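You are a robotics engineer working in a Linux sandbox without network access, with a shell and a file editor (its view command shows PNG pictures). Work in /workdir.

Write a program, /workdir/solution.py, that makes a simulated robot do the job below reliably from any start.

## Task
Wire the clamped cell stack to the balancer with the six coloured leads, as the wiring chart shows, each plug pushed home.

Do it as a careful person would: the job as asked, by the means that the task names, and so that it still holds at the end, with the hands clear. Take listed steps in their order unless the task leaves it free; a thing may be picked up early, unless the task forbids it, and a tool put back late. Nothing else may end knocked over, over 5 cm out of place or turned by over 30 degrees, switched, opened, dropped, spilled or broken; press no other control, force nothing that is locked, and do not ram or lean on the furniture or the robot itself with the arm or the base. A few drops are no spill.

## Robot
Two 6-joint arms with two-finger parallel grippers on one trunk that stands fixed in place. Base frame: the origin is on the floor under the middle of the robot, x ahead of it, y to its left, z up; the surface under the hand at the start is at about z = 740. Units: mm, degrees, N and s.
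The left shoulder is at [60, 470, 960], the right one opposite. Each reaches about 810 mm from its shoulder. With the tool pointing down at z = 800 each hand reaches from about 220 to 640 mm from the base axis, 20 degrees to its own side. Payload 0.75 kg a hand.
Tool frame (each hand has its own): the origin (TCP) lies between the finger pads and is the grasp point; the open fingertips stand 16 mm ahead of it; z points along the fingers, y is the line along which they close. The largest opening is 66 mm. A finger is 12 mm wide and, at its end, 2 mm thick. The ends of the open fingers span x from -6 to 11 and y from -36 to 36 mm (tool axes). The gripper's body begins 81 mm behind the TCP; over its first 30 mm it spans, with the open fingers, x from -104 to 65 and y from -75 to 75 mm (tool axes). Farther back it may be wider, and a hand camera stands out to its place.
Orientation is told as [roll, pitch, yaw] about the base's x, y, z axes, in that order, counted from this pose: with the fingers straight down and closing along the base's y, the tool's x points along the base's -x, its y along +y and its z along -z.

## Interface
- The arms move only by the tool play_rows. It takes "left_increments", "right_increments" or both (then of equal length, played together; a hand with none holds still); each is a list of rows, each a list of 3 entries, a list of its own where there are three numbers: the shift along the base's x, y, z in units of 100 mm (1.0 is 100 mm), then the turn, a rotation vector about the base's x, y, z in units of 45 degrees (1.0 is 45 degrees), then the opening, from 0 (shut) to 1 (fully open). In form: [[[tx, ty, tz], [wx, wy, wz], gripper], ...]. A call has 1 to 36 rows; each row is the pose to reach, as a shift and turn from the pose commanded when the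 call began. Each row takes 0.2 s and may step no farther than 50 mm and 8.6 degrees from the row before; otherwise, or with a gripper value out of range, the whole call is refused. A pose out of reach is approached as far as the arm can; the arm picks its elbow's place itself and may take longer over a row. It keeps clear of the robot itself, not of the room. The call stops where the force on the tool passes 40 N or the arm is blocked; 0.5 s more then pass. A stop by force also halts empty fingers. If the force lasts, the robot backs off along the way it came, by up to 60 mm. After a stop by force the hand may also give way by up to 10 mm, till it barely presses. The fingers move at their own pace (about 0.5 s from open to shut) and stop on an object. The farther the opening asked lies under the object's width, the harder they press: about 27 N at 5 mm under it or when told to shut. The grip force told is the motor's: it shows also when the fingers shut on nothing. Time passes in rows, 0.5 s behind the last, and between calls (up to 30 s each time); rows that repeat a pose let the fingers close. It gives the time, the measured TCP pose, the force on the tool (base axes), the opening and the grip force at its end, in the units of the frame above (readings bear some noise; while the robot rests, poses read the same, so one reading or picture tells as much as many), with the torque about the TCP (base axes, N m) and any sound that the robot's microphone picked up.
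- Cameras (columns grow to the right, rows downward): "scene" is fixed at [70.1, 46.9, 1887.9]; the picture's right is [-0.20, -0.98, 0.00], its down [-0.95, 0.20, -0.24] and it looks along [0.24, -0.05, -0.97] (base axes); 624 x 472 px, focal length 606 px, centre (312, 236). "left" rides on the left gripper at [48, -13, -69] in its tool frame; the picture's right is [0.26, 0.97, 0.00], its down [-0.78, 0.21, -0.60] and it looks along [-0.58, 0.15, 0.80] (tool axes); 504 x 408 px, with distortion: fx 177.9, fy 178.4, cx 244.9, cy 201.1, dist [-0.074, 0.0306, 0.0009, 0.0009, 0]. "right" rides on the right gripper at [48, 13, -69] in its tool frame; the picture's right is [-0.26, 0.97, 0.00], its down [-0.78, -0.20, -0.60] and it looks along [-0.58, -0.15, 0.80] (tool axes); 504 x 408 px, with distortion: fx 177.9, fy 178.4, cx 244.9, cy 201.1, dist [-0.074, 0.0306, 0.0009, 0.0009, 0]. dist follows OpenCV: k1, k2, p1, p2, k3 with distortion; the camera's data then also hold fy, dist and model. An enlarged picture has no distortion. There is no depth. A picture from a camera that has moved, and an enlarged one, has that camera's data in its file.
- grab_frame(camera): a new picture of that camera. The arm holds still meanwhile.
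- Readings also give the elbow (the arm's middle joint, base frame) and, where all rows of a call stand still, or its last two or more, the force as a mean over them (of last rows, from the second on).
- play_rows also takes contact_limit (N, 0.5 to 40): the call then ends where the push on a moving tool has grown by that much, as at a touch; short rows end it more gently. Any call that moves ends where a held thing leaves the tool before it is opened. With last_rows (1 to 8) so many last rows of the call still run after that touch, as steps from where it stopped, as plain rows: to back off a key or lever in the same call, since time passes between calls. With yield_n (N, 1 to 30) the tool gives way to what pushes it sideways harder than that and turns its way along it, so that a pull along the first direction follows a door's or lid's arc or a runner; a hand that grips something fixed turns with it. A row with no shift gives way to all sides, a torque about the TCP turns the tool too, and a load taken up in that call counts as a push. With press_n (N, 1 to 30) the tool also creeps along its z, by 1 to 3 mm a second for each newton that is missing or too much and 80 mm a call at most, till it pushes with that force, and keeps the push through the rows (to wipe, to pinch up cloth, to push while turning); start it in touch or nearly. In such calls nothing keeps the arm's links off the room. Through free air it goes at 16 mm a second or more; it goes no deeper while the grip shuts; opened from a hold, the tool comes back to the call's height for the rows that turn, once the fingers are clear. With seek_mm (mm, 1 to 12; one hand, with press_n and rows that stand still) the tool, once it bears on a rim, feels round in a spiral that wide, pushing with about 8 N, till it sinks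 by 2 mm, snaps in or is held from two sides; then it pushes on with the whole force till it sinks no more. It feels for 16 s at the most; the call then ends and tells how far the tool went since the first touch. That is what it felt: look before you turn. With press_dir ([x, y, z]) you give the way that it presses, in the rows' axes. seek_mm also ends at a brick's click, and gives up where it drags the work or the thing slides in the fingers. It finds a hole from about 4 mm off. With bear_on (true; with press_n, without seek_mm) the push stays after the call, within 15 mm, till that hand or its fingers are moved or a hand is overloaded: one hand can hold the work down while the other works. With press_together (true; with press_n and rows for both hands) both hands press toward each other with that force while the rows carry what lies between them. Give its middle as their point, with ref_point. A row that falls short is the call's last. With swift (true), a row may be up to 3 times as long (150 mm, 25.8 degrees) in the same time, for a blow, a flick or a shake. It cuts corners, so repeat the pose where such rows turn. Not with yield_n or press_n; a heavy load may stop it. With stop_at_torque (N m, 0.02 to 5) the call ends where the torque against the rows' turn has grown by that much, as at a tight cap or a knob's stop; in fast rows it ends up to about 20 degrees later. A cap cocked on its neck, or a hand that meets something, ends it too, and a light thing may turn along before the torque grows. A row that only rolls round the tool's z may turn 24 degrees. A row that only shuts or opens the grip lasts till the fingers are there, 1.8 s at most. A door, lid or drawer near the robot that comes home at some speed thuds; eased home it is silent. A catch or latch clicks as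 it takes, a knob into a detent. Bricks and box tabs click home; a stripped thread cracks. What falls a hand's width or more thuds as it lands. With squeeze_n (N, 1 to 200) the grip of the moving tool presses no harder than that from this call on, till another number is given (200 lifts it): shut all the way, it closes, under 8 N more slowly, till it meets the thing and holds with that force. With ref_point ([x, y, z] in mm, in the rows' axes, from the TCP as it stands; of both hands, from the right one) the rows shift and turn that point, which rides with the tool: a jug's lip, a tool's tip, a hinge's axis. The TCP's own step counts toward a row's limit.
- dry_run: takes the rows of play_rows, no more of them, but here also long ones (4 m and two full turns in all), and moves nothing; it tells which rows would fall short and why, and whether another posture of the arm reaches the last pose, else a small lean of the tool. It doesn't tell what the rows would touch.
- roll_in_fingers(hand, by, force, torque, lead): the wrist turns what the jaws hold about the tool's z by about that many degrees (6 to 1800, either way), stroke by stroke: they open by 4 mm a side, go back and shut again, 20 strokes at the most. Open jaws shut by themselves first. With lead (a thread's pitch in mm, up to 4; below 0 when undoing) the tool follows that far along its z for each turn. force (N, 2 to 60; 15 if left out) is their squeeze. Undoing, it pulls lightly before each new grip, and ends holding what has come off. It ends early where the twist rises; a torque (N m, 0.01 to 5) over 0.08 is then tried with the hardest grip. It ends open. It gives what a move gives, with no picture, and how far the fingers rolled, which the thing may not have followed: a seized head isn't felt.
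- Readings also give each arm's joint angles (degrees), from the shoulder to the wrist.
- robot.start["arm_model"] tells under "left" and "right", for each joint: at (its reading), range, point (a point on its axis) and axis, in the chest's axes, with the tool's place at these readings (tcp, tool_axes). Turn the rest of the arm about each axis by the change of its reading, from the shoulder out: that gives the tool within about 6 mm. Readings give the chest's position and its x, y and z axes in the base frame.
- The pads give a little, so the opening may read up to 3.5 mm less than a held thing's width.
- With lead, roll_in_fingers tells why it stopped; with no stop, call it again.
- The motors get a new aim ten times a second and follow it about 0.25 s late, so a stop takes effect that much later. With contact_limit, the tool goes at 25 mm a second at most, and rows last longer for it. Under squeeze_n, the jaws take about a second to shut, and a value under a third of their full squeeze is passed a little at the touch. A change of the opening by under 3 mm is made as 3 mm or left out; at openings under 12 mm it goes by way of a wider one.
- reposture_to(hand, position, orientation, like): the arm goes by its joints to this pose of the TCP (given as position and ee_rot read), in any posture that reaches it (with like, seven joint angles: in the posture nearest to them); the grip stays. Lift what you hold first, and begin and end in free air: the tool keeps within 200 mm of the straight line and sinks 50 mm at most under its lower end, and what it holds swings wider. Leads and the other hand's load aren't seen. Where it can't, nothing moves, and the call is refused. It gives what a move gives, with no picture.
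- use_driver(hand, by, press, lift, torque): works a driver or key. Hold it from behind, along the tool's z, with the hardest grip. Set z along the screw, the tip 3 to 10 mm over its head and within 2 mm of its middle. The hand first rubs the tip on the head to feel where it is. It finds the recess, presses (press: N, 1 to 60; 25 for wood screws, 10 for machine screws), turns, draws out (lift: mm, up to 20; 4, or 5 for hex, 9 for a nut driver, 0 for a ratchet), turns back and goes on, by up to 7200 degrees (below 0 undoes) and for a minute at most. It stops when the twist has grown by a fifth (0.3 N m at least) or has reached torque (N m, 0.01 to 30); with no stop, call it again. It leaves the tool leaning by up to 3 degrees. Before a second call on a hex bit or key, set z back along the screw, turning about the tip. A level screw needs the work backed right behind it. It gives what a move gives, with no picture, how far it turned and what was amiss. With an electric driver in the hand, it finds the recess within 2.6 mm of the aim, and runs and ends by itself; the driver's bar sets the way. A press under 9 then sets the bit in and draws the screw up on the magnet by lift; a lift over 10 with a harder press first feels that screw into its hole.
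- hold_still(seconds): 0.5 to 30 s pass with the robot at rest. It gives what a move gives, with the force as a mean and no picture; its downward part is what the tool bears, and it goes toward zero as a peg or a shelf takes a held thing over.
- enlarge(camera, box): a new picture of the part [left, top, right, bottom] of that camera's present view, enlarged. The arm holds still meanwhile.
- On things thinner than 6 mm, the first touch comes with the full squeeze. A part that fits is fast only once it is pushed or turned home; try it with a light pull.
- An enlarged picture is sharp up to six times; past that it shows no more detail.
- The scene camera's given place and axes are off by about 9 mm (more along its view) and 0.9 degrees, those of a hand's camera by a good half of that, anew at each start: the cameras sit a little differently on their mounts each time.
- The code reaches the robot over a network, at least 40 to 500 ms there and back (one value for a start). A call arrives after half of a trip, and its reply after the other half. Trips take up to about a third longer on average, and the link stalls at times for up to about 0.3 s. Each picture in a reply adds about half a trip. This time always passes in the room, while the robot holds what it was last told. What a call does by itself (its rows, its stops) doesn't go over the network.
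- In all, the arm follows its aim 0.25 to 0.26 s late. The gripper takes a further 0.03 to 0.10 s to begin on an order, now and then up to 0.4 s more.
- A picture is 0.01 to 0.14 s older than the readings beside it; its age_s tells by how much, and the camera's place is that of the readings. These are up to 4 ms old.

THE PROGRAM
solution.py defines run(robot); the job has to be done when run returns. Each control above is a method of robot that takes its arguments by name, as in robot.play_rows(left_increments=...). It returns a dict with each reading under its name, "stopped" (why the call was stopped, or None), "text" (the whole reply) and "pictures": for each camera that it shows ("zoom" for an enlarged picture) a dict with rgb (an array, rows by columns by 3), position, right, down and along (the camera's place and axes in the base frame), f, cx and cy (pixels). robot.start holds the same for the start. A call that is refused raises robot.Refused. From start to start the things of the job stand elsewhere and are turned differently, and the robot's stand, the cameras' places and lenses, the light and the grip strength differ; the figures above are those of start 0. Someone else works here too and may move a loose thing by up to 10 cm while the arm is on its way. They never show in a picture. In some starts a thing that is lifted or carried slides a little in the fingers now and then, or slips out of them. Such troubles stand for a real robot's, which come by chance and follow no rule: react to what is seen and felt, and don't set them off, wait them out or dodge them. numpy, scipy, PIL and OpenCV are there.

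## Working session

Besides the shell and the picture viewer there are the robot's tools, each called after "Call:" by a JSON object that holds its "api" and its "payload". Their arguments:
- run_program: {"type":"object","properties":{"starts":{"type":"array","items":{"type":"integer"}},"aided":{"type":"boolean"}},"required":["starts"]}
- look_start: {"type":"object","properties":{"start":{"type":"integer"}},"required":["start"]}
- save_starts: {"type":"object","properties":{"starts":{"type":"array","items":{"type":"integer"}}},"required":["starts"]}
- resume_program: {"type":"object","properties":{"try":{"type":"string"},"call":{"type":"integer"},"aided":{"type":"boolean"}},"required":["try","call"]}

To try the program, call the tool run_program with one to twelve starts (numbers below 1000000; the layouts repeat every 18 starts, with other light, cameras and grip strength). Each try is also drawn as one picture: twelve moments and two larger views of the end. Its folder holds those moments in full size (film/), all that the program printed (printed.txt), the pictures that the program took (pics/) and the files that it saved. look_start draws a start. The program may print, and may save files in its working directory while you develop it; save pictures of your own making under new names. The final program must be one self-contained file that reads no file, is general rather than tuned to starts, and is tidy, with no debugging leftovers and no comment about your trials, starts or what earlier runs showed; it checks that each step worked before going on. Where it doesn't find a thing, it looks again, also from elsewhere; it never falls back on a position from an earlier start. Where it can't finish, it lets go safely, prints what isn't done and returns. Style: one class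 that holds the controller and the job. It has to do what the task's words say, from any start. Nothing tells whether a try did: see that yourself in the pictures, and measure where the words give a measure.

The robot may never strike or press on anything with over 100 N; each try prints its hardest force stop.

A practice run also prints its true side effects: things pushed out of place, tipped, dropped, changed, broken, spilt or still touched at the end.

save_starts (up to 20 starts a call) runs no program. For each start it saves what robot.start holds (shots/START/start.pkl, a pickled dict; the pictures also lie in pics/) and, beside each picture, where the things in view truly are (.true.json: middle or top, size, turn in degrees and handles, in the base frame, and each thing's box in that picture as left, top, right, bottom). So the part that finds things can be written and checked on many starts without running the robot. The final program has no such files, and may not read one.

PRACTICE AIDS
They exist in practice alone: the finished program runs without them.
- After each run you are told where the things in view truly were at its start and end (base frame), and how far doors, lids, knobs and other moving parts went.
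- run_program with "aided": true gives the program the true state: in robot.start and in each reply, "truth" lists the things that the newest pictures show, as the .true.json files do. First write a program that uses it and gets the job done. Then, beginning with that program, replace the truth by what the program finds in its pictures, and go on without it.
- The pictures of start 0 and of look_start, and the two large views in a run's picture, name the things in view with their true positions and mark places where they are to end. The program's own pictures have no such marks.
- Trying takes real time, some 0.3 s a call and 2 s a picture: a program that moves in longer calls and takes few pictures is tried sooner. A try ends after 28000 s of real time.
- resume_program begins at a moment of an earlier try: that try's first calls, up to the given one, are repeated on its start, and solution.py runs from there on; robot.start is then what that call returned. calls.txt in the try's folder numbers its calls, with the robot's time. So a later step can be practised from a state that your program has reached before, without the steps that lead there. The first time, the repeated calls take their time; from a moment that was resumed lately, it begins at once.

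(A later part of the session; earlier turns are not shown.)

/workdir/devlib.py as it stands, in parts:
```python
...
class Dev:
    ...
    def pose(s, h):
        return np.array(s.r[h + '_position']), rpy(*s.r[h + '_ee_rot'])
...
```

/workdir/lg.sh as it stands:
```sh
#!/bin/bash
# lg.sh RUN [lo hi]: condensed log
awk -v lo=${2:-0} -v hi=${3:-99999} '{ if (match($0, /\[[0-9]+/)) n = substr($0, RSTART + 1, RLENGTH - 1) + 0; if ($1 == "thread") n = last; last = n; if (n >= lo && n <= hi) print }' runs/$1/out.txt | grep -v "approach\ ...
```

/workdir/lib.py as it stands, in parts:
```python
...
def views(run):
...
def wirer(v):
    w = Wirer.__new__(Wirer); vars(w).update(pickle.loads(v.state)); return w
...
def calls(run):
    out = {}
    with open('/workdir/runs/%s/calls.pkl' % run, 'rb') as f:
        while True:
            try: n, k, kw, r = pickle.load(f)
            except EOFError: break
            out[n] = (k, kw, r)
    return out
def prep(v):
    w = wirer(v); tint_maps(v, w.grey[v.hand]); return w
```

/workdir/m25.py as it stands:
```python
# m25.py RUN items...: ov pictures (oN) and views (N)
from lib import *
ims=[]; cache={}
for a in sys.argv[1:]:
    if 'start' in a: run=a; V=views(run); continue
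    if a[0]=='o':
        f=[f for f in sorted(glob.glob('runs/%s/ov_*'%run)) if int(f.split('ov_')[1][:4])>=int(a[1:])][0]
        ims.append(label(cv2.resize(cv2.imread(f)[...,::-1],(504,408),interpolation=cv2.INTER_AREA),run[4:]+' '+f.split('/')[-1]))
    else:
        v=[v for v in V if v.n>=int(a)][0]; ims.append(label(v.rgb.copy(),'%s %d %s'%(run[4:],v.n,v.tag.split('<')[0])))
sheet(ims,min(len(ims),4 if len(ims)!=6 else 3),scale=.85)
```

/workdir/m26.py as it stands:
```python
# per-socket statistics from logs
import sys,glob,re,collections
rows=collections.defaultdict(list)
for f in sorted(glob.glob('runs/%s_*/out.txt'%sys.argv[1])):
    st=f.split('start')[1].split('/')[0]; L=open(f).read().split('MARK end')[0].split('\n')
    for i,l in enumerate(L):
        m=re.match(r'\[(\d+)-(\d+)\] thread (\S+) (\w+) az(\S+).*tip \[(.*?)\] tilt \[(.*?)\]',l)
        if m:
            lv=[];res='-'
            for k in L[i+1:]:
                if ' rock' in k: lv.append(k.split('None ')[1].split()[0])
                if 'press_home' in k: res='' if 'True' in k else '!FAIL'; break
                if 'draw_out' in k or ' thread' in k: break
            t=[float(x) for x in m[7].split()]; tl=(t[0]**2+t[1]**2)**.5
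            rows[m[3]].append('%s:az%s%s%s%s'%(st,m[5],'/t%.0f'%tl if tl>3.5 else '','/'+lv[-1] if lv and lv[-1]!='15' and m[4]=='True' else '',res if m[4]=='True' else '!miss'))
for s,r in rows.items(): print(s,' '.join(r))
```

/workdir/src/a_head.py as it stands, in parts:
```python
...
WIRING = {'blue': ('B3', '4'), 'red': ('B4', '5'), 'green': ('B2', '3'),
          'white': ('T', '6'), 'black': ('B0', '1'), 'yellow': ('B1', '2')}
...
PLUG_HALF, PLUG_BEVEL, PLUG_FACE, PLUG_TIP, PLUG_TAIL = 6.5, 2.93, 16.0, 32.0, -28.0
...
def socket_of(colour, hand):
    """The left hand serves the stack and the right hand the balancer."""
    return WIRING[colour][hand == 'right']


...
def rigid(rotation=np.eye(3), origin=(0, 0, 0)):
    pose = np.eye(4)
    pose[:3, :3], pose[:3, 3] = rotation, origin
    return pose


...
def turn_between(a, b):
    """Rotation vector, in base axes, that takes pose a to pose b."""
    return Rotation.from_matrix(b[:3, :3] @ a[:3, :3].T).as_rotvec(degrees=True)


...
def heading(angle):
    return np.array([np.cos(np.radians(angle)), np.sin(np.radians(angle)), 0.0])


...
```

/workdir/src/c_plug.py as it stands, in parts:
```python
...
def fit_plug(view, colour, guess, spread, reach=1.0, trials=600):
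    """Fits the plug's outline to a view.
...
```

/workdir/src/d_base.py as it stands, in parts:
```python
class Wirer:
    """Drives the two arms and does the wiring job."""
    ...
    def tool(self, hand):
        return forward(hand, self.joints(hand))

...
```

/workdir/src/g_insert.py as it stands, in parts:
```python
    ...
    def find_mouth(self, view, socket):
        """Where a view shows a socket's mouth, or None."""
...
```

View /workdir/tmp/b.png

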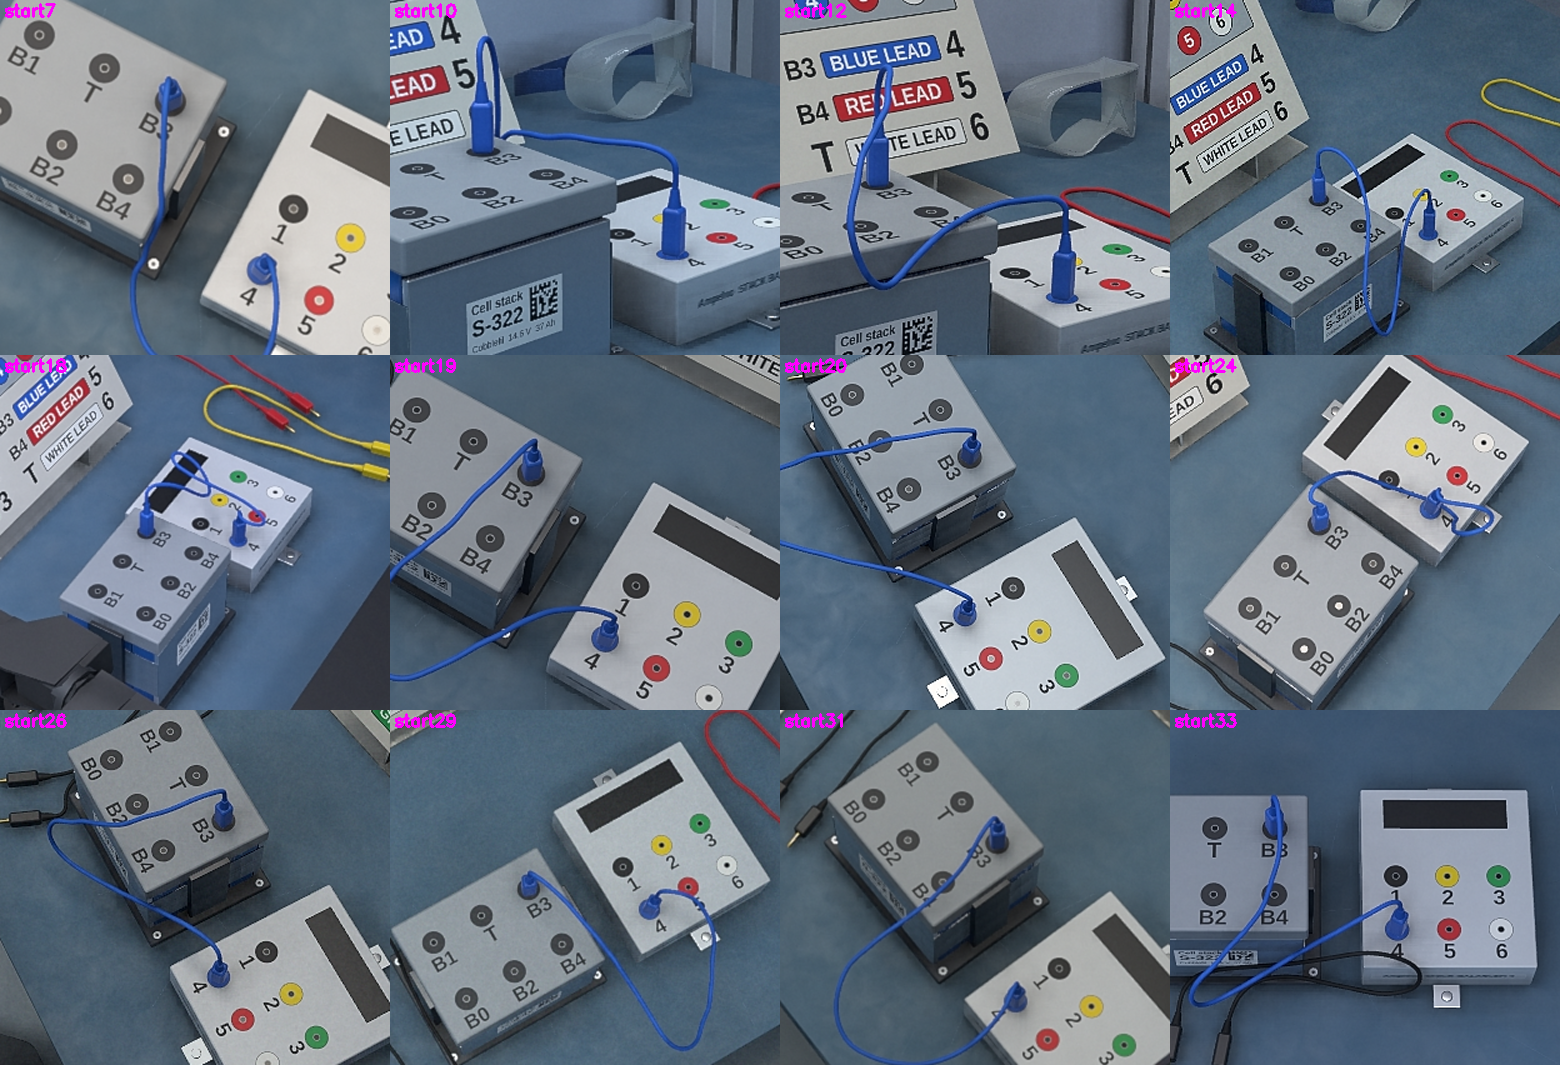

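View /workdir/tmp/a.png

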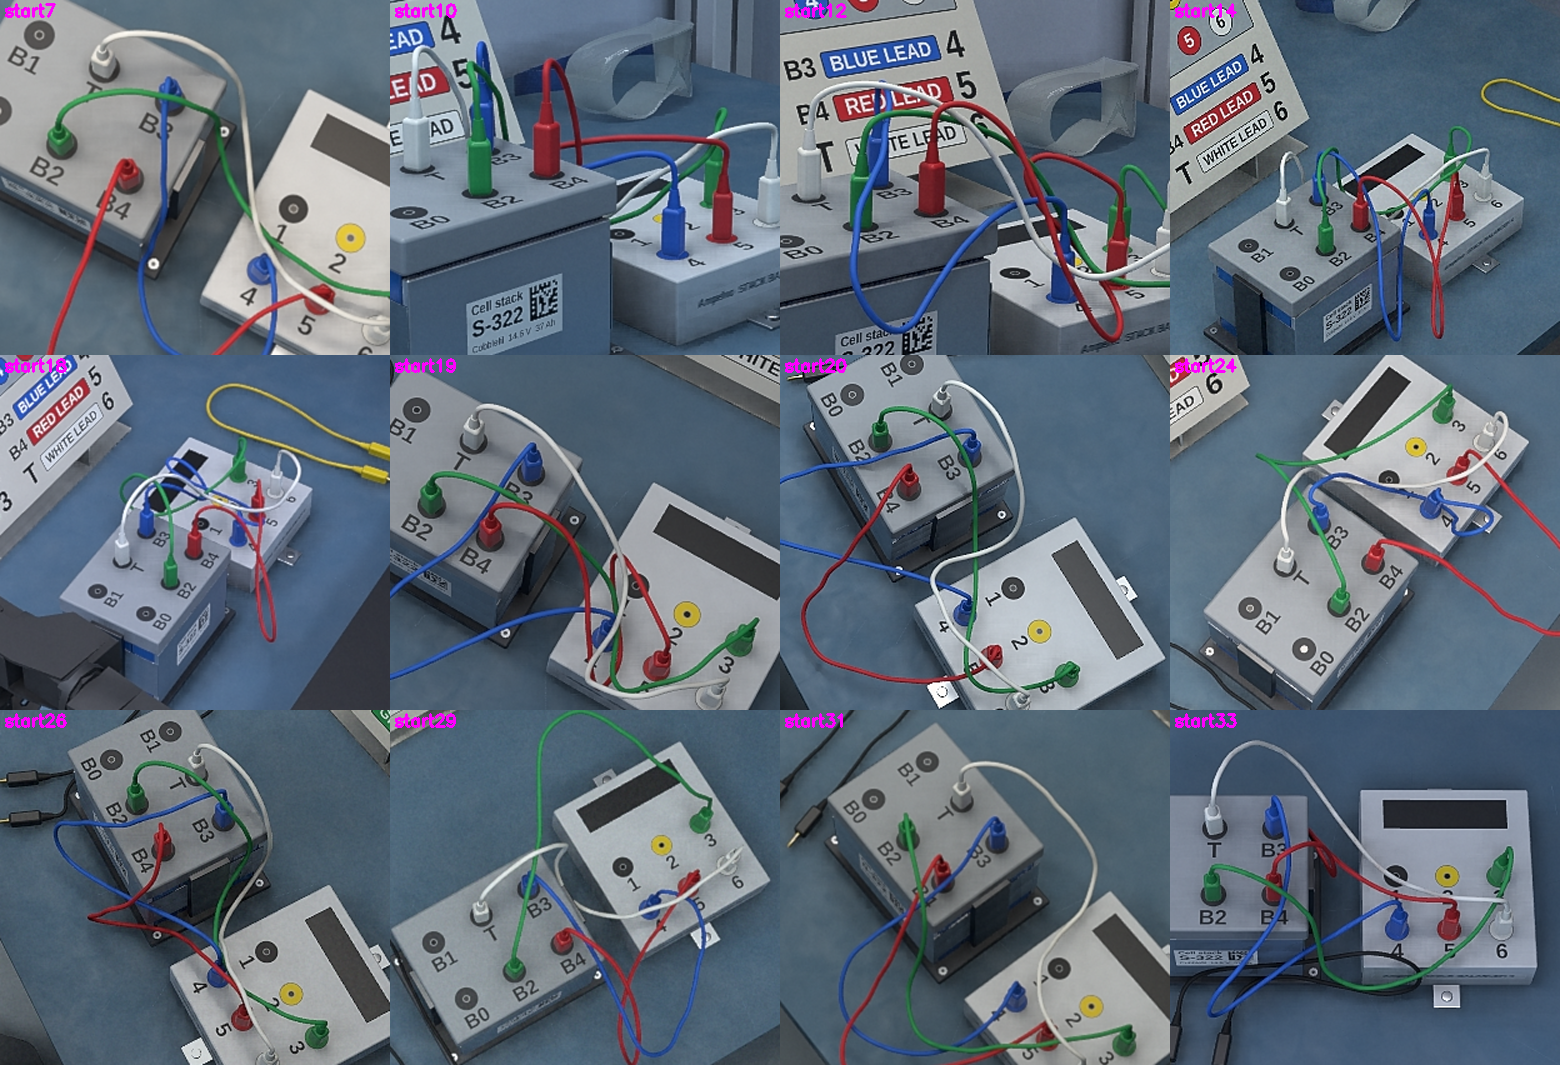

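```bash
cd /workdir && python3 m26.py 033; grep -v "approach" runs/033_start26/out.txt | awk '{ if (match($0, /\[[0-9]+/)) n = substr($0, RSTART + 1, RLENGTH - 1) + 0; if (n >= 590 && n <= 700) print }' | cut -c1-170
```

```text
B3 10:az135/21 12:az75 14:az150 18:az180 19:az135/18 20:az105 24:az150/t4 26:az90 29:az165 31:az165/18 33:az120 7:az150
4 10:az-60 12:az-60 14:az-45 18:az-30 19:az-60 20:az-45 24:az-60!miss 24:az-60/t8!miss 24:az-90/27 26:az-45 29:az-45 31:az-60 33:az-30 7:az-15
B4 10:az105 12:az-165 14:az90 18:az180 19:az165/27!FAIL 19:az165 20:az90/t8/18 24:az90 26:az180 29:az75 31:az165 33:az90 7:az150
5 10:az-45 12:az-45 14:az-30 18:az-15 19:az-60 20:az-30 24:az-60 26:az-45 29:az-45 31:az-60 33:az-15 7:az-15
B2 10:az150 12:az60/t5 14:az165 18:az45 19:az75 20:az165 24:az90 26:az-165 29:az-165 31:az75 33:az90 7:az165
3 10:az-75 12:az-60 14:az-60 18:az-30 19:az-75 20:az-60 24:az-75 26:az-60 29:az-60 31:az-75 33:az-45 7:az-30
T 10:az105 12:az75 14:az105 18:az60 19:az90 20:az105 24:az105 26:az90 29:az75 31:az90 33:az105 7:az90
6 10:az-75/t5!miss 10:az-75 12:az-75 14:az-75 18:az-75 19:az-75 20:az-90 24:az-75 26:az-75 29:az-75 31:az-75 33:az-75 7:az-75
B0 10:az90 12:az45 14:az-165 14:az60 18:az30/t5 18:az45 18:az30/t8/27!FAIL 19:az75 19:az75 20:az60/t6 24:az-165 26:az60 26:az45/t7 29:az45 31:az75 33:az75 7:az60
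1 10:az-60 12:az-60 14:az-30/27!FAIL 14:az-30/t4!miss 14:az-30 18:az-30/27!FAIL 18:az-30/t24!miss 18:az-30/27!FAIL 18:az-30!miss 19:az-60/t37!miss 19:az-60 20:az-60 24:az-60 26:az-60/t7/27!FAIL 26:az-60/27!FAIL 26:az-30/27!FAIL 26:az165/27!FAIL 29:az-45 31:az-60!miss 31:az-60!miss 31:az-60/18 33:az-30/t5 7:az-15
B1 10:az105 12:az60 14:az75 18:az60 19:az90 20:az75 24:az90 26:az75 29:az75 29:az75 31:az90 33:az90 7:az75
2 10:az-90 12:az-90 14:az-30 18:az-15 19:az-90 20:az-30 24:az-90 26:az-30 29:az-30/27!FAIL 29:az-30!miss 29:az-30/27!FAIL 29:az-30 31:az-75/t4/18 33:az-15 7:az0
[592-594] back_out['left'] -> None z 276 tool_z [ 0.03 -0.01 -1.  ]
[598-598] check_hold['right'] -> True lean46.4 corner[-4.   1.3 -5. ] yaw0.9 roll1.8 op11.8
[597-598] sight_socket['right', '1'] -> *  [-1.3  0.7 -0.7] tip-m [-1.3  5.7 41.1]
[604-604] check_hold['right'] -> True lean52.9 corner[-5.6  1.1 -6.5] yaw-0.7 roll3.1 op11.8
[603-604] sight_socket['right', '1'] -> *  [-1.2  0.6 -0.3] tip-m [-1.8  2.3  5.6]
[595-614] thread 1 True az-60 q[  25.   48.   71.   46.   74. -117.] tip [-1.7 -0.3 -7.2] tilt [-2.3  6.5] lean52.9 corner[-5.6  1.1 -6.5] 
[615-616] rock['right'] -> None 15 z -7.0
[616-617] rock['right'] -> None 18 z -7.4
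[617-618] rock['right'] -> None 21 z -31.8
[618-619] rock['right'] -> None 24 z -32.1
   [620] STOP stopped in row 18 (right hand): the force on the tool passed its limit at 40 N (the readings are from after th
[619-621] rock['right'] -> None 27 z -31.1
[614-622] press_home['right'] -> False z -32.1
[622-623] rock['right'] -> None -10 z 30.3
[622-623] draw_out['right', '1'] -> True 
[625-625] check_hold['right'] -> False lean52.9 corner[-5.6  1.1 -6.5] yaw-0.7 roll3.1 op11.8
[624-625] sight_socket['right', '1'] -> *  [-1.2  0.6 -1. ] tip-m [ 1.   0.7 43.4]
[632-632] check_hold['right'] -> False lean52.9 corner[-5.6  1.1 -6.5] yaw-0.7 roll3.1 op11.8
[631-632] sight_socket['right', '1'] -> *  [-1.1  0.5 -0.6] tip-m [-0.3  0.1  5.2]
[623-636] thread 1 True az-60 q[  28.   49.   71.   40.   70. -114.] tip [ -0.5  -1.2 -32.4] tilt [0.8 0.9] lean52.9 corner[-5.6  1.1 -6.5] 
[637-638] rock['right'] -> None 15 z -31.5
[638-639] rock['right'] -> None 18 z -31.8
[639-640] rock['right'] -> None 21 z -31.9
[640-641] rock['right'] -> None 24 z -32.2
[641-642] rock['right'] -> None 27 z -32.0
[636-643] press_home['right'] -> False z -31.8
[643-644] rock['right'] -> None -10 z 28.5
[643-644] draw_out['right', '1'] -> True 
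[647-647] check_hold['right'] -> False lean52.9 corner[-5.6  1.1 -6.5] yaw-0.7 roll3.1 op11.8
[646-647] sight_socket['right', '1'] -> *  [-1.9  0.3 -1. ] tip-m [ 3.  -1.2 42.5]
[653-653] check_hold['right'] -> False lean52.9 corner[-5.6  1.1 -6.5] yaw-0.7 roll3.1 op11.8
[652-653] sight_socket['right', '1'] -> *  [-2.1  0.1 -0.8] tip-m [-1.5 -0.8  7.8]
[644-659] thread 1 True az-30 q[  30.   65.   38.   31.   98. -125.] tip [ -5.1   1.8 -32.3] tilt [-0.3  1. ] lean52.9 corner[-5.6  1.1 -6.5] 
[660-661] rock['right'] -> None 15 z -31.4
[661-662] rock['right'] -> None 18 z -31.6
[662-663] rock['right'] -> None 21 z -31.7
[663-664] rock['right'] -> None 24 z -31.8
[664-665] rock['right'] -> None 27 z -31.6
[659-666] press_home['right'] -> False z -31.4
[666-667] rock['right'] -> None -10 z 39.7
[666-667] draw_out['right', '1'] -> True 
[671-671] check_hold['right'] -> False lean52.9 corner[-5.6  1.1 -6.5] yaw-0.7 roll3.1 op11.8
[670-671] sight_socket['right', '1'] -> *  [ 1.  -0.3 -1. ] tip-m [-2.8  1.7 42.1]
[677-677] check_hold['right'] -> False lean52.9 corner[-5.6  1.1 -6.5] yaw-0.7 roll3.1 op11.8
[676-677] sight_socket['right', '1'] -> *  [ 0.9 -0.4 -0.3] tip-m [-0.5 -0.6  6.1]
[667-681] thread 1 True az165 q[ 53.  38.  92. -51.  44. 102.] tip [  3.7  -1.7 -24.3] tilt [0.7 1.3] lean52.9 corner[-5.6  1.1 -6.5] 
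[682-683] rock['right'] -> None 15 z -23.8
[683-684] rock['right'] -> None 18 z -17.9
   [685] STOP stopped in row 18 (right hand): the force on the tool passed its limit at 40 N (the readings are from after th
[684-686] rock['right'] -> None 21 z -27.0
[686-687] rock['right'] -> None 24 z -30.4
   [688] STOP stopped in row 15 (right hand): the force on the tool passed its limit at 43 N (the readings are from after th
[687-689] rock['right'] -> None 27 z -26.2
[681-690] press_home['right'] -> False z -27.4
[690-691] rock['right'] -> None -10 z 34.4
[690-691] draw_out['right', '1'] -> True 
[595-691] connect['right'] -> False 
[693-699] close_on['left'] -> True op 11.8 miss [-1.6 -1.5  2.1]
[691-699] regrip['left', 'B0'] -> True 
   [700] heard: pop
[699-701] rock['left'] -> None -10 z 37.0
[699-701] draw_out['left', 'B0'] -> True 
[691-702] unplug['left', 'B0'] -> True 
```

```bash
cd /workdir && W=150 ./lg.sh 033_start14 590 760; echo; W=150 ./lg.sh 033_start19 540 700 | grep -v "rock\|heard"; cat runs/033_start14/printed.txt | tail -5
```

```text
[590-604] thread 1 True az-30 q[  23.   58.   55.   38.   96. -129.] tip [-2.7  1.3 -8.5] tilt [0.5 0.4] lean42.4 corner[-17.5  -1.    2.
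[605-606] rock['right'] -> None 15 z -12.8
[606-607] rock['right'] -> None 18 z -15.5
[607-608] rock['right'] -> None 21 z -17.9
[608-609] rock['right'] -> None 24 z -21.4
[609-610] rock['right'] -> None 27 z -21.6
[604-611] press_home['right'] -> False z -20.9
[611-612] rock['right'] -> None -10 z 32.4
[611-612] draw_out['right', '1'] -> True 
[615-615] check_hold['right'] -> False lean42.4 corner[-17.5  -1.    2.7] yaw-0.8 roll-3.7 op10.8
[612-621] thread 1 False az-30 q[  23.   56.   57.   39.   97. -129.] tip [-0.1 -0.5 12.1] tilt [4.4 0.1] lean38.5 corner[-18.3  -0.8   8.
[621-621] draw_out['right', '1'] -> True 
[590-621] connect['right'] -> False 
[623-631] close_on['left'] -> True op 12.0 miss [-0.5 -1.4  1.8]
[621-631] regrip['left', 'B0'] -> True 
   [632] heard: pop
[631-633] rock['left'] -> None -10 z 42.3
[631-633] draw_out['left', 'B0'] -> True 
[621-634] unplug['left', 'B0'] -> True 
[634-638] change_over['right'] -> None 
    [647] hanging110 [ 20. -31.  17.] tilt 29
    [650] hanging50 [-6.  3.  1.] tilt 30
[650-656] close_on['right'] -> True op 12.0 miss [0.5 0.  0.7]
[640-657] catch['right'] -> True 
   [661] STOP  4 (left hand): the held thing left the tool; the commanded pose is now the measured one
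[660-662] change_over['left'] -> None 
    [671] hanging110 [26. 31. 85.] tilt 43
    [673] hanging50 [-18. -38.  16.] tilt 51
    [676] hanging50 [13. 25. 24.] tilt 55
    [678] hanging50 [-15. -29.  13.] tilt 22
    [685] hanging110 None
    [692] hanging110 None
    [698] hanging110 None
[664-698] catch['left'] -> False 
[699-700] hoist['right'] -> True 
[698-707] lay_down['right'] -> None 
[707-711] refind['black'] -> True 
[711-714] aim[] -> * c15 right op28 lean44 st0 at [ -53. -387. -115.] az174 lit9
[714-722] close_on['right'] -> False op 27.6 miss [  4.    5.8 -64. ]
[722-725] aim[] -> * c50 right op28 lean0 st-3 at [  31. -350. -120.] az-128 lit3
[725-737] close_on['right'] -> True op 12.0 miss [-0.7 -0.6 -1.2]
[739-741] hoist['right'] -> True 
[707-741] fetch['black'] -> True 
    [749] hanging110 [56.  6. 30.] tilt 19
    [752] hanging50 [ 0. -1. -1.] tilt 20
[752-762] close_on['left'] -> True op 12.0 miss [-1.4 -1.3  2.8]
[742-763] catch['left'] -> True 

[540-544] change_over['left'] -> None 
    [553] hanging110 [39. 17. 12.] tilt 20
    [560] hanging110 [35. 11. 11.] tilt 22
    [567] hanging110 [33. 13. 13.] tilt 18
    [569] hanging50 [  7. -12.  -2.] tilt 24
    [576] hanging110 [34. 16. 11.] tilt 14
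    [578] hanging50 [-0. -0.  1.] tilt 21
    [580] hanging50 [ 3. -1. -1.] tilt 21
[580-588] close_on['left'] -> True op 11.8 miss [0.1 0.2 4.5]
[546-589] catch['left'] -> True 
   [593] STOP  12 (left hand): the arm was blocked; the commanded pose is now the measured one
[592-609] thread B0 True az75 q[  29.   37.   81.   56.   62. -104.] tip [ 0.5  0.1 -9. ] tilt [ 0.  -0.8] lean41.7 corner[-13.9   0.1   2.
[609-612] press_home['left'] -> True z -18.4
[614-617] back_out['left'] -> None z 259 tool_z [ 0.01 -0.01 -1.  ]
[592-618] connect['left'] -> True 
[621-621] check_hold['right'] -> False lean40.9 corner[-10.6  -0.1  -0.8] yaw-1.2 roll-1.1 op11.8
[618-627] thread 1 False az-60 q[  22.   56.   55.   49.   82. -110.] tip [  9.8 -19.7  20.7] tilt [ 19.5 -30.9] lean0.9 corner[-14.2  -1.5  -3.4
[627-627] draw_out['right', '1'] -> True 
[618-627] connect['right'] -> False 
[629-635] close_on['left'] -> True op 11.8 miss [0.1 0.4 0.1]
[627-635] regrip['left', 'B0'] -> True 
[635-637] draw_out['left', 'B0'] -> True 
[627-638] unplug['left', 'B0'] -> True 
[638-642] change_over['right'] -> None 
    [651] hanging110 None
    [658] hanging110 [-9.  8.  4.] tilt 33
    [661] hanging50 [-1. -2.  2.] tilt 33
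[661-672] close_on['right'] -> True op 11.8 miss [-0.8  0.5 -0. ]
[644-673] catch['right'] -> True 
[676-689] thread B0 True az75 q[  29.   37.   81.   57.   62. -105.] tip [ 0.7 -0.3 -9.5] tilt [ 0.5 -0.3] lean40.6 corner[-13.2  -0.1   2.
[689-692] press_home['left'] -> True z -16.8
[694-696] back_out['left'] -> None z 262 tool_z [-0.03  0.02 -1.  ]
[676-697] connect['left'] -> True 
[697-713] thread 1 True az-60 q[  21.   58.   56.   51.   81. -115.] tip [  0.8   1.9 -10. ] tilt [0.3 0. ] lean38.8 corner[-6.   0.5 -0.9] 
[697-722] connect['right'] -> True 
B3:-1 4:-1 B4:-1 5:-1 B2:-1 3:-1 T:-1 6:-1 B0:-1 1:-1 B1:? 2:?
B3:-1 4:-1 B4:-1 5:-1 B2:-1 3:-1 T:-1 6:-1 B0:-1 1:-1 B1:? 2:?
```

```bash
cd /workdir && cat > m29.py <<'E'
# jumps of the hold between successive check_holds with no contact in between
import sys,glob,re
for f in sorted(glob.glob('runs/%s_*/out.txt'%sys.argv[1])):
    last={}; out=[]
    for l in open(f):
        m=re.match(r"\[(\d+)-\d+\] check_hold\['(\w+)'\] -> (\w+) lean(\S+) corner\[(.*?)\]",l)
        if m:
            v=[float(m[4])]+[float(x) for x in m[5].split()]
            if m[3]=='False': out.append('%s%s:F'%(m[1],m[2][0])); continue
            if m[2] in last and (abs(v[0]-last[m[2]][0])>4 or max(abs(v[1]-last[m[2]][1]),abs(v[3]-last[m[2]][3]))>2): out.append('%s%s:%.0f,%.0f,%.0f'%(m[1],m[2][0],v[0]-last[m[2]][0],v[1]-last[m[2]][1],v[3]-last[m[2]][3]))
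            last[m[2]]=v
        m=re.match(r"\[\d+-\d+\] (close_on|rock)\['(\w+)'",l)
        if m: last.pop(m[2],None)
    print(f.split('/')[1],' '.join(out))
E
python3 m29.py 033; python3 m29.py 029; grep -l "left the tool" runs/*/out.txt
```

```text
033_start10 430l:1,-2,1 468r:-3,4,-1 548l:-5,0,-1
033_start12 156l:-4,0,-1 184r:-2,4,-2 190r:1,-4,2 237r:5,0,1 335l:2,-4,2 341l:-2,4,-2 507r:1,-3,1 629r:-4,3,-1 692r:-7,0,-0 723r:-5,-0,-1 729r:F
033_start14 218r:3,-4,2 225r:-1,2,-1 465l:2,-2,1 615r:F 884r:-5,-0,0 917r:-0,3,-1
033_start18 163r:-5,-0,-1 273r:-5,0,-0 277l:-2,2,-1 298r:-1,-2,0 304r:-4,2,-1 391r:-6,-3,-0 397r:-1,3,-1 476l:-6,-3,0 477r:-3,2,-2 502r:0,-2,1 564l:-2,4,-2 570l:2,-4,2 613r:F 718r:-15,4,-2 820l:-5,0,-0 876r:F 931l:-5,3,-1 937l:3,-3,1 991r:-5,-0,-0
033_start19 621r:F 627r:-40,-4,-3 756l:-4,0,-3 784r:F
033_start20 227l:7,-2,1 429l:5,-7,4 430r:10,-2,0 434l:-4,5,-3 460r:-9,1,0 547l:3,-5,3 553l:-4,7,-4 569r:-3,2,-1
033_start24 139l:-5,2,-1 148l:5,-1,1 168r:7,-1,1 174r:F 182r:F 185r:F 196r:F 202r:-7,0,-1 210r:F 758r:-2,3,-1
033_start26 458l:4,-2,2 485r:1,-3,1 491r:-1,3,-1 598r:1,6,-4 604r:6,-2,-2 625r:F 632r:F 647r:F 653r:F 671r:F 677r:F 899l:-10,1,-1 986r:5,-1,-0 990l:6,-1,0 1000l:-8,2,-1
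033_start29 232r:-4,0,-1 324l:-1,1,-2 432l:-5,0,-1 534l:-4,1,-2 709r:F 804r:-2,3,-1
033_start31 103l:5,-2,0 350r:-1,3,-1 379r:2,-4,2 487r:-5,1,0 565r:-3,2,-1 729r:F 741r:F
033_start33 112l:-2,3,-1 119l:2,-2,1 427l:1,-3,1 461r:1,-3,1 577r:1,-2,1 585r:-6,2,-2
033_start7 338l:-5,2,-1 343l:1,-2,0 372r:-1,2,-1 462l:F 511l:F 546l:F
029_start0 187r:-2,2,-1 212l:-1,2,-1 358r:-2,3,-1 371r:2,-2,1 398r:-2,3,-1 432l:5,-0,1 450l:7,-1,2 473l:-2,5,-4 496l:1,6,-6
029_start13 196r:7,2,5 199r:F 200r:F 204r:F 205r:F 208r:F 209r:F 212r:F 213r:F 234l:4,-0,1 259l:-2,3,-2 280l:1,-2,3 302l:6,1,1 331r:F 332r:F 335r:F 336r:F 339r:F 340r:F 343r:F 344r:F 347r:F 348r:F 370l:-0,1,-2 380l:1,-2,2 394l:-2,5,-5 397l:-1,4,-2 405l:1,-4,2
029_start2 118r:-3,2,-1 228l:4,-0,1 254l:5,0,2 274l:-6,1,-1 449l:3,3,-1 476l:-2,-2,1 482l:1,2,-2 494l:-1,6,-8
029_start3 156r:3,-2,1 239l:1,-2,1 245l:-2,4,-2 289l:-2,3,-2 298l:4,-3,1 318r:-0,-2,1 494l:2,-3,1 502l:-7,4,-2 511l:7,-2,2
029_start4 276l:5,0,1 349r:F 350r:F 354r:F 355r:F 358r:F 359r:F 362r:F 363r:F 383l:6,-1,1 387l:-4,3,-2 404l:-3,6,-9
029_start5 105r:1,-3,1 123r:1,-2,1 237l:4,-1,1 441l:6,-0,1 461l:5,2,-0 484l:7,4,-4
029_start6 218l:5,-0,2 244l:5,0,2 270l:0,0,4 292l:0,-2,2 298l:-1,2,-2 418l:4,0,1 447l:8,2,0 458l:-5,1,-1 472l:1,-3,2 476l:F 477l:F 480l:F 481l:F 485l:F 486l:F
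029_start9 250l:4,-0,1 269l:4,0,1 292l:3,3,1 323r:-2,2,-1 336r:F 337r:F 340r:F 341r:F 344r:F 345r:F 348r:F 349r:F 371l:-0,7,-10
runs/027_start0/out.txt
runs/029_start0/out.txt
runs/029_start13/out.txt
runs/029_start2/out.txt
runs/029_start4/out.txt
runs/029_start9/out.txt
runs/033_start14/out.txt
runs/033_start18/out.txt
runs/033_start26/out.txt
```

```bash
cd /workdir && W=170 ./lg.sh 033_start18 835 965;  grep -v "approach" runs/033_start18/out.txt | grep "^\[9[345]" | cut -c1-170; python3 m25.py 033_start18 931 937 o952 o957 o959 o1045
```

```text
   [837] heard: snap
[836-837] rock['left'] -> None 15 z -15.6
[835-838] press_home['left'] -> True z -15.6
[840-842] back_out['left'] -> None z 256 tool_z [-0.02  0.02 -1.  ]
[843-864] thread 1 True az-30 q[  29.   57.   56.   40.   95. -129.] tip [  2.    0.4 -10.6] tilt [-0.3  0.7] lean42.1 corner[-8.5  0.3 -0.8] 
[865-866] rock['right'] -> None 15 z -11.7
[866-867] rock['right'] -> None 18 z -14.0
[867-868] rock['right'] -> None 21 z -15.8
[868-869] rock['right'] -> None 24 z -19.8
   [870] STOP  10 (right hand): FORCE at 40 N 
[869-871] rock['right'] -> None 27 z -22.7
[864-872] press_home['right'] -> False z -22.6
[872-873] rock['right'] -> None -10 z 40.2
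[872-873] draw_out['right', '1'] -> True 
[876-876] check_hold['right'] -> False lean42.1 corner[-8.5  0.3 -0.8] yaw-0.0 roll0.6 op11.9
[873-882] thread 1 False az-30 q[  30.   55.   58.   39.   95. -127.] tip [-1.8  1.9 17.6] tilt [-1.7  1. ] lean44.9 corner[-7.3  0.2 12.4] 
[882-882] draw_out['right', '1'] -> True 
[843-882] connect['right'] -> False 
[884-891] close_on['left'] -> True op 11.9 miss [ 0.4  0.1 -0.3]
[882-891] regrip['left', 'B0'] -> True 
   [892] heard: pop
[891-893] rock['left'] -> None -10 z 33.6
[891-893] draw_out['left', 'B0'] -> True 
[882-894] unplug['left', 'B0'] -> True 
[894-898] change_over['right'] -> None 
    [907] hanging110 [ 33. -19.  22.] tilt 24
    [909] hanging50 None
    [916] hanging110 [ 32. -13.  21.] tilt 26
    [918] hanging50 [-0. -1.  1.] tilt 25
[918-924] close_on['right'] -> True op 11.9 miss [ 0.6 -0.7  2.3]
[900-925] catch['right'] -> True 
[928-945] thread B0 True az30 q[  32.   48.   65.   49.   98. -124.] tip [-0.2 -1.4 -7.1] tilt [-6.  -4.9] lean40.5 corner[-4.2 -0.3  0.2] 
[946-947] rock['left'] -> None 15 z -10.0
[947-948] rock['left'] -> None 18 z -12.0
[948-949] rock['left'] -> None 21 z -15.1
[949-950] rock['left'] -> None 24 z -22.3
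   [951] STOP  3 (left hand): the held thing left the tool; the commanded pose is now the measured one
[950-952] rock['left'] -> None 27 z -22.4
[945-953] press_home['left'] -> False z -22.4
[953-953] draw_out['left', 'B0'] -> False 
[928-953] connect['left'] -> False 
[953-953] change_over['left'] -> None 
   [956] STOP  18 (right hand): the held thing left the tool; the commanded pose is now the measured one
   [956] heard: thud
[957-957] catch['left'] -> False 
[959-962] aim[] -> * c12 right op28 lean44 st0 at [ -91. -410. -117.] az-176 lit17
[962-968] close_on['right'] -> True op 11.9 miss [1.  1.1 1.7]
[959-972] fetch['yellow'] -> True 
[959-1044] wire['yellow'] -> None 
TRUE yellow call 1045 t 1834.3 B3:-3 4:-3 B4:-3 5:-3 B2:-3 3:-3 T:-3 6:-3 B0:4 1:- B1:? 2:?
MARK end call 1045 t 1834.3
[931-931] check_hold['left'] -> True lean34.4 corner[-1.7 -0.3 -0.5] yaw-0.2 roll1.1 op11.9
[930-931] sight_socket['left', 'B0'] -> *  [ 0.9 -1.1 -0.9] tip-m [-0.8  0.1 37. ]
[937-937] check_hold['left'] -> True lean37.7 corner[-4.3 -0.2  0.1] yaw-0.3 roll0.0 op11.9
[936-937] sight_socket['left', 'B0'] -> *  [ 1.  -1.  -0.7] tip-m [-0.7  1.2  6.7]
[943-943] check_hold['left'] -> True lean40.5 corner[-4.2 -0.3  0.2] yaw0.2 roll-0.5 op11.9
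[942-943] sight_socket['left', 'B0'] -> *  [ 0.8 -1.3 -0.6] tip-m [-1.2  0.3 -4.7]
[946-947] rock['left'] -> None 15 z -10.0
[947-948] rock['left'] -> None 18 z -12.0
[948-949] rock['left'] -> None 21 z -15.1
[949-950] rock['left'] -> None 24 z -22.3
[950-952] rock['left'] -> None 27 z -22.4
[945-953] press_home['left'] -> False z -22.4
[953-953] draw_out['left', 'B0'] -> False 
[953-953] change_over['left'] -> None 
[955-955] meeting_point['right'] -> * [ -95. -187.  158.]
[953-957] offer['right'] -> None 
[957-957] catch['left'] -> False 
[959-962] aim[] -> * c12 right op28 lean44 st0 at [ -91. -410. -117.] az-176 lit17
[959-972] fetch['yellow'] -> True 
[959-1044] wire['yellow'] -> None 
```

View /workdir/tmp/a.png

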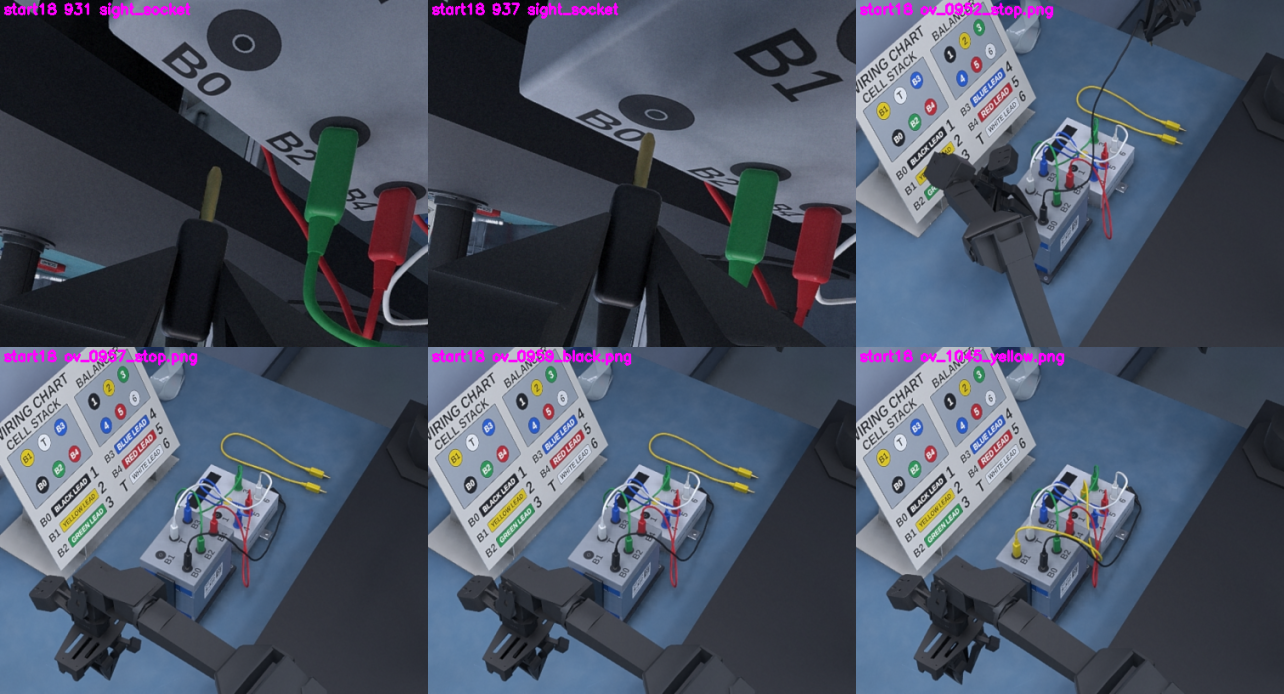

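```bash
cd /workdir && cat > m30.py <<'E'
# tilt through the insertions
from lib import *
import re
R=[]
for d in sorted(glob.glob('runs/%s_*'%sys.argv[1])):
    run=d.split('/')[1]; C=calls(run); V=[(v.n,v.state,v.hand) for v in views(run) if 'sight_socket' in v.tag or 'check_hold' in v.tag]
    L=open(d+'/out.txt').read().split('MARK end')[0]
    for m in re.finditer(r"\[(\d+)-(\d+)\] thread (\S+) True az(\S+) q\[(.*?)\].*tilt \[(.*?)\][^\n]*\n(?:[^\n]*\n)*?\[(\d+)-(\d+)\] press_home\['(\w+)'\] -> (\w+)",L):
        a,b,h=int(m[7]),int(m[8]),m[9]
        w=Wirer.__new__(Wirer); vars(w).update(pickle.loads([s for n,s,hh in V if n<=a][-1]))
        def T(n):
            while 'left_position' not in C[n][2]: n-=1
            w.reading=C[n][2]; return w.tool(h)
        t0=np.array([float(x) for x in m[6].split()])
        def tilt(n):
            r=turn_between(T(a),T(n)); return t0+np.array([-r[1],r[0]])
        ax=heading(float(m[4]))[:2]; M=np.array([ax,[-ax[1],ax[0]]])
        pre=max(n for n in range(int(m[1]),a) if not C[n+1][1].get('press_n') or not C[n][1].get('press_n') and C[n][0]=='play_rows' and 1) 
        first=min(n for n in range(int(m[1])+1,a+1) if C[n][1].get('press_n'))
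        ncirc=sum(1 for n in range(int(m[1])+1,a+1) if C[n][1].get('press_n'))
        row=np.r_[M@tilt(first-1),M@t0,M@tilt(a+1),M@tilt(b-1),M@tilt(b)]
        R.append((m[10]=='True',row))
        if np.abs(row).max()>5 or m[10]!='True': print(run[9:],a,m[3],'az',m[4],'circ',ncirc,'rocks',b-a-2,m[10],row.round(0).astype(int))
G=np.array([r for ok,r in R if ok]); print(len(G),'mean',G.mean(0),'\nsd',G.std(0))
E
python3 m30.py 033
```

```text
10 205 B4 az 105 circ 1 rocks 1 True [-1  0 -2  0 -2  0 -5 -1 -6 -1]
10 445 T az 105 circ 1 rocks 1 True [ 0  0 -1  0 -2  0 -5 -1 -5 -1]
14 604 1 az -30 circ 1 rocks 5 False [ 1  0  0  1  0  1 -1  0  0 -2]
18 575 B0 az 30 circ 2 rocks 1 True [-4  0 -5  0 -5 -1 -4 -1 -4 -1]
18 602 1 az -30 circ 1 rocks 6 False [1 1 0 1 0 1 0 1 0 1]
18 864 1 az -30 circ 2 rocks 6 False [ 0  0 -1  0 -1  1 -1  1 -1  1]
18 945 B0 az 30 circ 4 rocks 6 False [-6 -2 -8 -1 -8 -2 -6 -1 -6 -2]
19 238 B4 az 165 circ 1 rocks 5 False [-1  0 -2  0 -2  0 -3  1 -1  3]
20 149 B3 az 105 circ 1 rocks 1 True [-1  0 -2  0 -2  0 -5  0 -6  0]
20 231 B4 az 90 circ 1 rocks 2 True [-7 -1 -8 -1 -8 -1 -9 -3 -7 -1]
20 558 B0 az 60 circ 1 rocks 1 True [ 7  0  6  0  5 -1  4 -2  4 -3]
24 156 B3 az 150 circ 1 rocks 1 True [-3  0 -4  0 -5  0 -8  1 -8  2]
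24 301 B4 az 90 circ 1 rocks 1 True [-1  0 -2  0 -2  0 -6 -2 -6 -2]
24 389 B2 az 90 circ 1 rocks 1 True [-2  0 -3  0 -4  0 -6 -2 -6 -2]
26 614 1 az -60 circ 1 rocks 6 False [-6  1 -7  1 -7  1  3 -1  3  0]
26 636 1 az -60 circ 1 rocks 5 False [0 0 0 1 0 1 2 1 6 0]
26 659 1 az -30 circ 1 rocks 5 False [ 0  0 -1  1 -1  1 -1  0  0 -2]
26 681 1 az 165 circ 1 rocks 7 False [ 0 -1  0 -1 -1 -2 -3  9 -3  9]
26 1005 B0 az 45 circ 1 rocks 1 True [ 8  0  7 -1  6 -1  6 -2  6 -2]
29 698 2 az -30 circ 1 rocks 5 False [ 0  1  0  2  0  2 -2  3 -1  3]
29 787 2 az -30 circ 1 rocks 5 False [ 0 -1 -1  0 -1  0 -2  2 -2  2]
31 242 B4 az 165 circ 1 rocks 1 True [-2 -1 -2 -1 -3  0 -5  1 -5  1]
31 743 2 az -75 circ 4 rocks 2 True [4 1 4 1 4 1 7 1 8 0]
33 126 B3 az 120 circ 1 rocks 1 True [-1  0 -2  0 -3  0 -6  0 -6  0]
33 590 1 az -30 circ 1 rocks 1 True [5 0 5 0 5 0 5 2 5 1]
147 mean [ 0.3  -0.02 -0.44  0.23 -0.68  0.2  -1.79  0.29 -1.47  0.24] 
sd [1.62 0.54 1.73 0.69 1.78 0.78 2.26 1.7  2.38 1.58]
```

```bash
cd /workdir && cat > m31.py <<'E'
# seat checks on the inspect views: mid-job (empty sockets) and at the end
from lib import *
for st in sys.argv[2:]:
    run='%s_start%s'%(sys.argv[1],st); V=[v for v in views(run) if 'inspect' in v.tag]
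    wend=wirer(V[15])
    for name,G in (('mid',V[:10]),('end',V[10:20])):
        out={}
        for v in G:
            w=prep(v); 
            for c in WIRING:
                s=socket_of(c,v.hand)
                if name=='mid' and s in w.plugged or s not in wend.plugged: continue
                plug=wend.plugged[s]; mouth=w.find_mouth(v,s)
                if mouth is None: out.setdefault(s,[]).append('-'); continue
                fits=[fit_plug(v,plug.colour,rigid(plug.pose[:3,:3],mouth+(PLUG_FACE+gap)*Z),(1,1,6,0.2,0.2,3)) for gap in (0,5,10)]
                f=max(fits,key=lambda f:f.body*f.match)
                out.setdefault(s,[]).append('%.1f/%.0f%.0f'%(f.pose[2,3]-PLUG_FACE-mouth[2],min(f.body*10-.5,9),min(f.match*10-.5,9)) if name=='end' else '%.0f%.0f'%(max(f.body*10-.5,0),max(f.match*10-.5,0)))
        print(st,name,' | '.join('%s: %s'%(s,' '.join(r)) for s,r in out.items() if name=='mid' or s in ('1','2','6','T','B0')))
E
python3 m31.py 033 7 10 12 14 19 20 > tmp/o1 & python3 m31.py 033 24 29 31 33 > tmp/o2; wait; cat tmp/o1 tmp/o2
```

```text
7 mid T: 06 23 55 24 14 | B0: 13 15 23 14 13 | B1: 00 00 00 00 00 | 6: 24 24 15 15 - | 1: 15 23 25 15 24 | 2: 24 24 - 15 24
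7 end T: -0.1/46 -0.0/57 - -0.1/57 0.1/66 | B0: -0.6/87 0.1/96 -0.4/97 0.3/77 -0.1/97 | 6: -0.1/46 0.6/16 1.7/26 0.2/46 - | 1: -0.3/58 -2.5/57 - - -0.0/87 | 2: -1.0/77 -0.1/47 - -1.3/57 -0.9/66
10 mid T: 16 23 45 25 05 | B0: 15 14 14 23 24 | B1: 00 00 00 00 00 | 6: 25 24 15 15 15 | 1: 25 14 24 26 26 | 2: 24 24 15 16 14
10 end T: 0.0/48 0.1/78 0.0/67 0.2/56 -0.0/47 | B0: 0.3/97 -0.5/87 -5.6/95 0.3/97 -0.5/97 | 6: -1.2/46 -0.8/36 2.3/26 - -0.3/46 | 1: -2.2/96 -0.3/67 - - - | 2: -1.3/77 -0.3/48 -0.6/47 -0.6/57 -
12 mid T: 16 25 24 26 17 | B0: 15 25 14 14 04 | B1: 00 00 00 00 01 | 6: 05 34 24 15 13 | 1: 25 35 24 25 35 | 2: 25 24 15 15 15
12 end T: -0.1/37 -0.1/58 0.1/37 0.3/66 -0.1/47 | B0: -0.1/87 0.2/97 0.3/77 0.5/77 -1.5/96 | 6: - -4.9/34 2.6/14 - -1.6/27 | 1: -0.3/87 - - -5.5/75 - | 2: -2.4/87 - -1.3/57 -0.7/57 -
14 mid T: 16 24 15 24 15 | B0: 23 14 15 15 25 | B1: 00 00 00 00 00 | 6: 05 14 15 15 - | 1: 25 15 24 25 25 | 2: 16 24 15 24 15
14 end T: -0.0/48 0.0/58 0.2/65 0.2/56 0.1/76 | B0: -0.4/87 0.2/97 0.2/97 0.4/97 -0.1/97 | 6: - -5.7/16 2.1/16 - -0.8/36 | 1: -4.7/85 - - -5.2/86 - | 2: -3.3/56 -2.0/46 - 0.6/77 -1.1/47
19 mid T: 16 23 25 25 24 | B0: 14 14 14 14 13 | B1: 00 00 00 00 00 | 6: 15 25 14 16 15 | 1: 24 - 15 26 15 | 2: 24 25 15 14 -
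19 end T: -0.1/46 -0.1/67 -0.0/68 0.1/68 -0.0/68 | B0: -0.3/87 -0.0/77 -0.5/97 0.3/97 -0.6/97 | 6: -1.4/46 -1.4/26 5.4/44 - - | 1: -0.3/87 - - - - | 2: -1.7/87 -0.7/57 2.7/56 -1.3/68 -
20 mid T: 15 23 15 25 15 | B0: 24 14 15 15 25 | B1: 00 00 00 00 00 | 6: 15 24 16 14 24 | 1: 25 - 15 24 25 | 2: 15 14 25 24 15
20 end T: 0.1/47 -0.1/68 -0.1/66 0.2/56 -0.1/66 | B0: 0.0/87 0.4/87 -0.7/97 0.4/87 -0.4/87 | 6: -1.7/45 -1.4/26 5.2/63 -1.3/45 - | 1: -0.3/77 -4.4/76 - -5.2/76 -0.1/88 | 2: -4.5/75 -1.2/67 4.3/45 -1.3/87 -1.0/47
24 mid T: 06 23 15 24 15 | B0: 25 13 15 24 15 | B1: 00 00 00 00 00 | 6: 24 24 15 16 14 | 1: 25 15 - 25 - | 2: 24 13 24 15 24
24 end T: 0.1/47 0.1/57 0.2/66 0.3/56 0.1/66 | B0: 0.3/87 0.0/87 -0.3/87 -0.0/96 -0.3/97 | 6: -1.9/37 -5.4/24 2.2/26 -1.4/37 -1.3/26 | 1: -0.7/98 -0.2/67 - - -0.1/67 | 2: 1.3/86 - - 0.8/68 -
29 mid T: 14 24 23 25 24 | B0: 15 15 15 14 14 | B1: 00 00 00 00 00 | 6: 05 24 16 14 23 | 1: 24 15 44 24 14 | 2: 15 23 13 24 14
29 end T: -0.3/48 -0.2/68 -0.1/48 -0.2/67 -0.0/57 | B0: -0.1/88 0.3/88 0.5/97 0.7/97 0.4/97 | 6: -2.0/36 -1.6/15 2.9/25 -1.6/46 -0.9/37 | 1: -0.1/87 -0.2/67 - - -0.4/85 | 2: 0.0/96 - - -1.1/76 -
31 mid T: 16 23 15 24 24 | B0: 24 15 15 24 15 | B1: 00 00 00 00 00 | 6: 06 24 14 15 24 | 1: 24 05 24 25 23 | 2: 24 15 24 14 13
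31 end T: 0.2/36 0.1/66 0.2/56 0.1/57 0.5/56 | B0: -0.1/96 0.4/96 -0.4/97 0.3/77 -0.1/97 | 6: -1.9/37 -4.8/25 3.2/26 - - | 1: -0.4/88 - -0.6/67 - 0.4/67 | 2: - - -0.2/66 0.1/86 -
33 mid T: 16 23 06 25 16 | B0: 15 15 15 24 24 | B1: 00 00 00 00 00 | 6: 15 24 14 15 15 | 1: 25 24 24 25 16 | 2: 16 17 15 24 25
33 end T: 0.3/68 0.1/78 0.2/68 0.4/66 0.2/78 | B0: -0.5/87 -0.0/97 -0.5/87 0.2/97 -0.4/87 | 6: -1.7/56 26.9/25 6.2/34 -1.0/46 - | 1: -0.4/87 -0.6/68 -0.4/66 -1.9/86 -0.1/68 | 2: -0.6/58 - -0.7/56 -0.4/66 -
```

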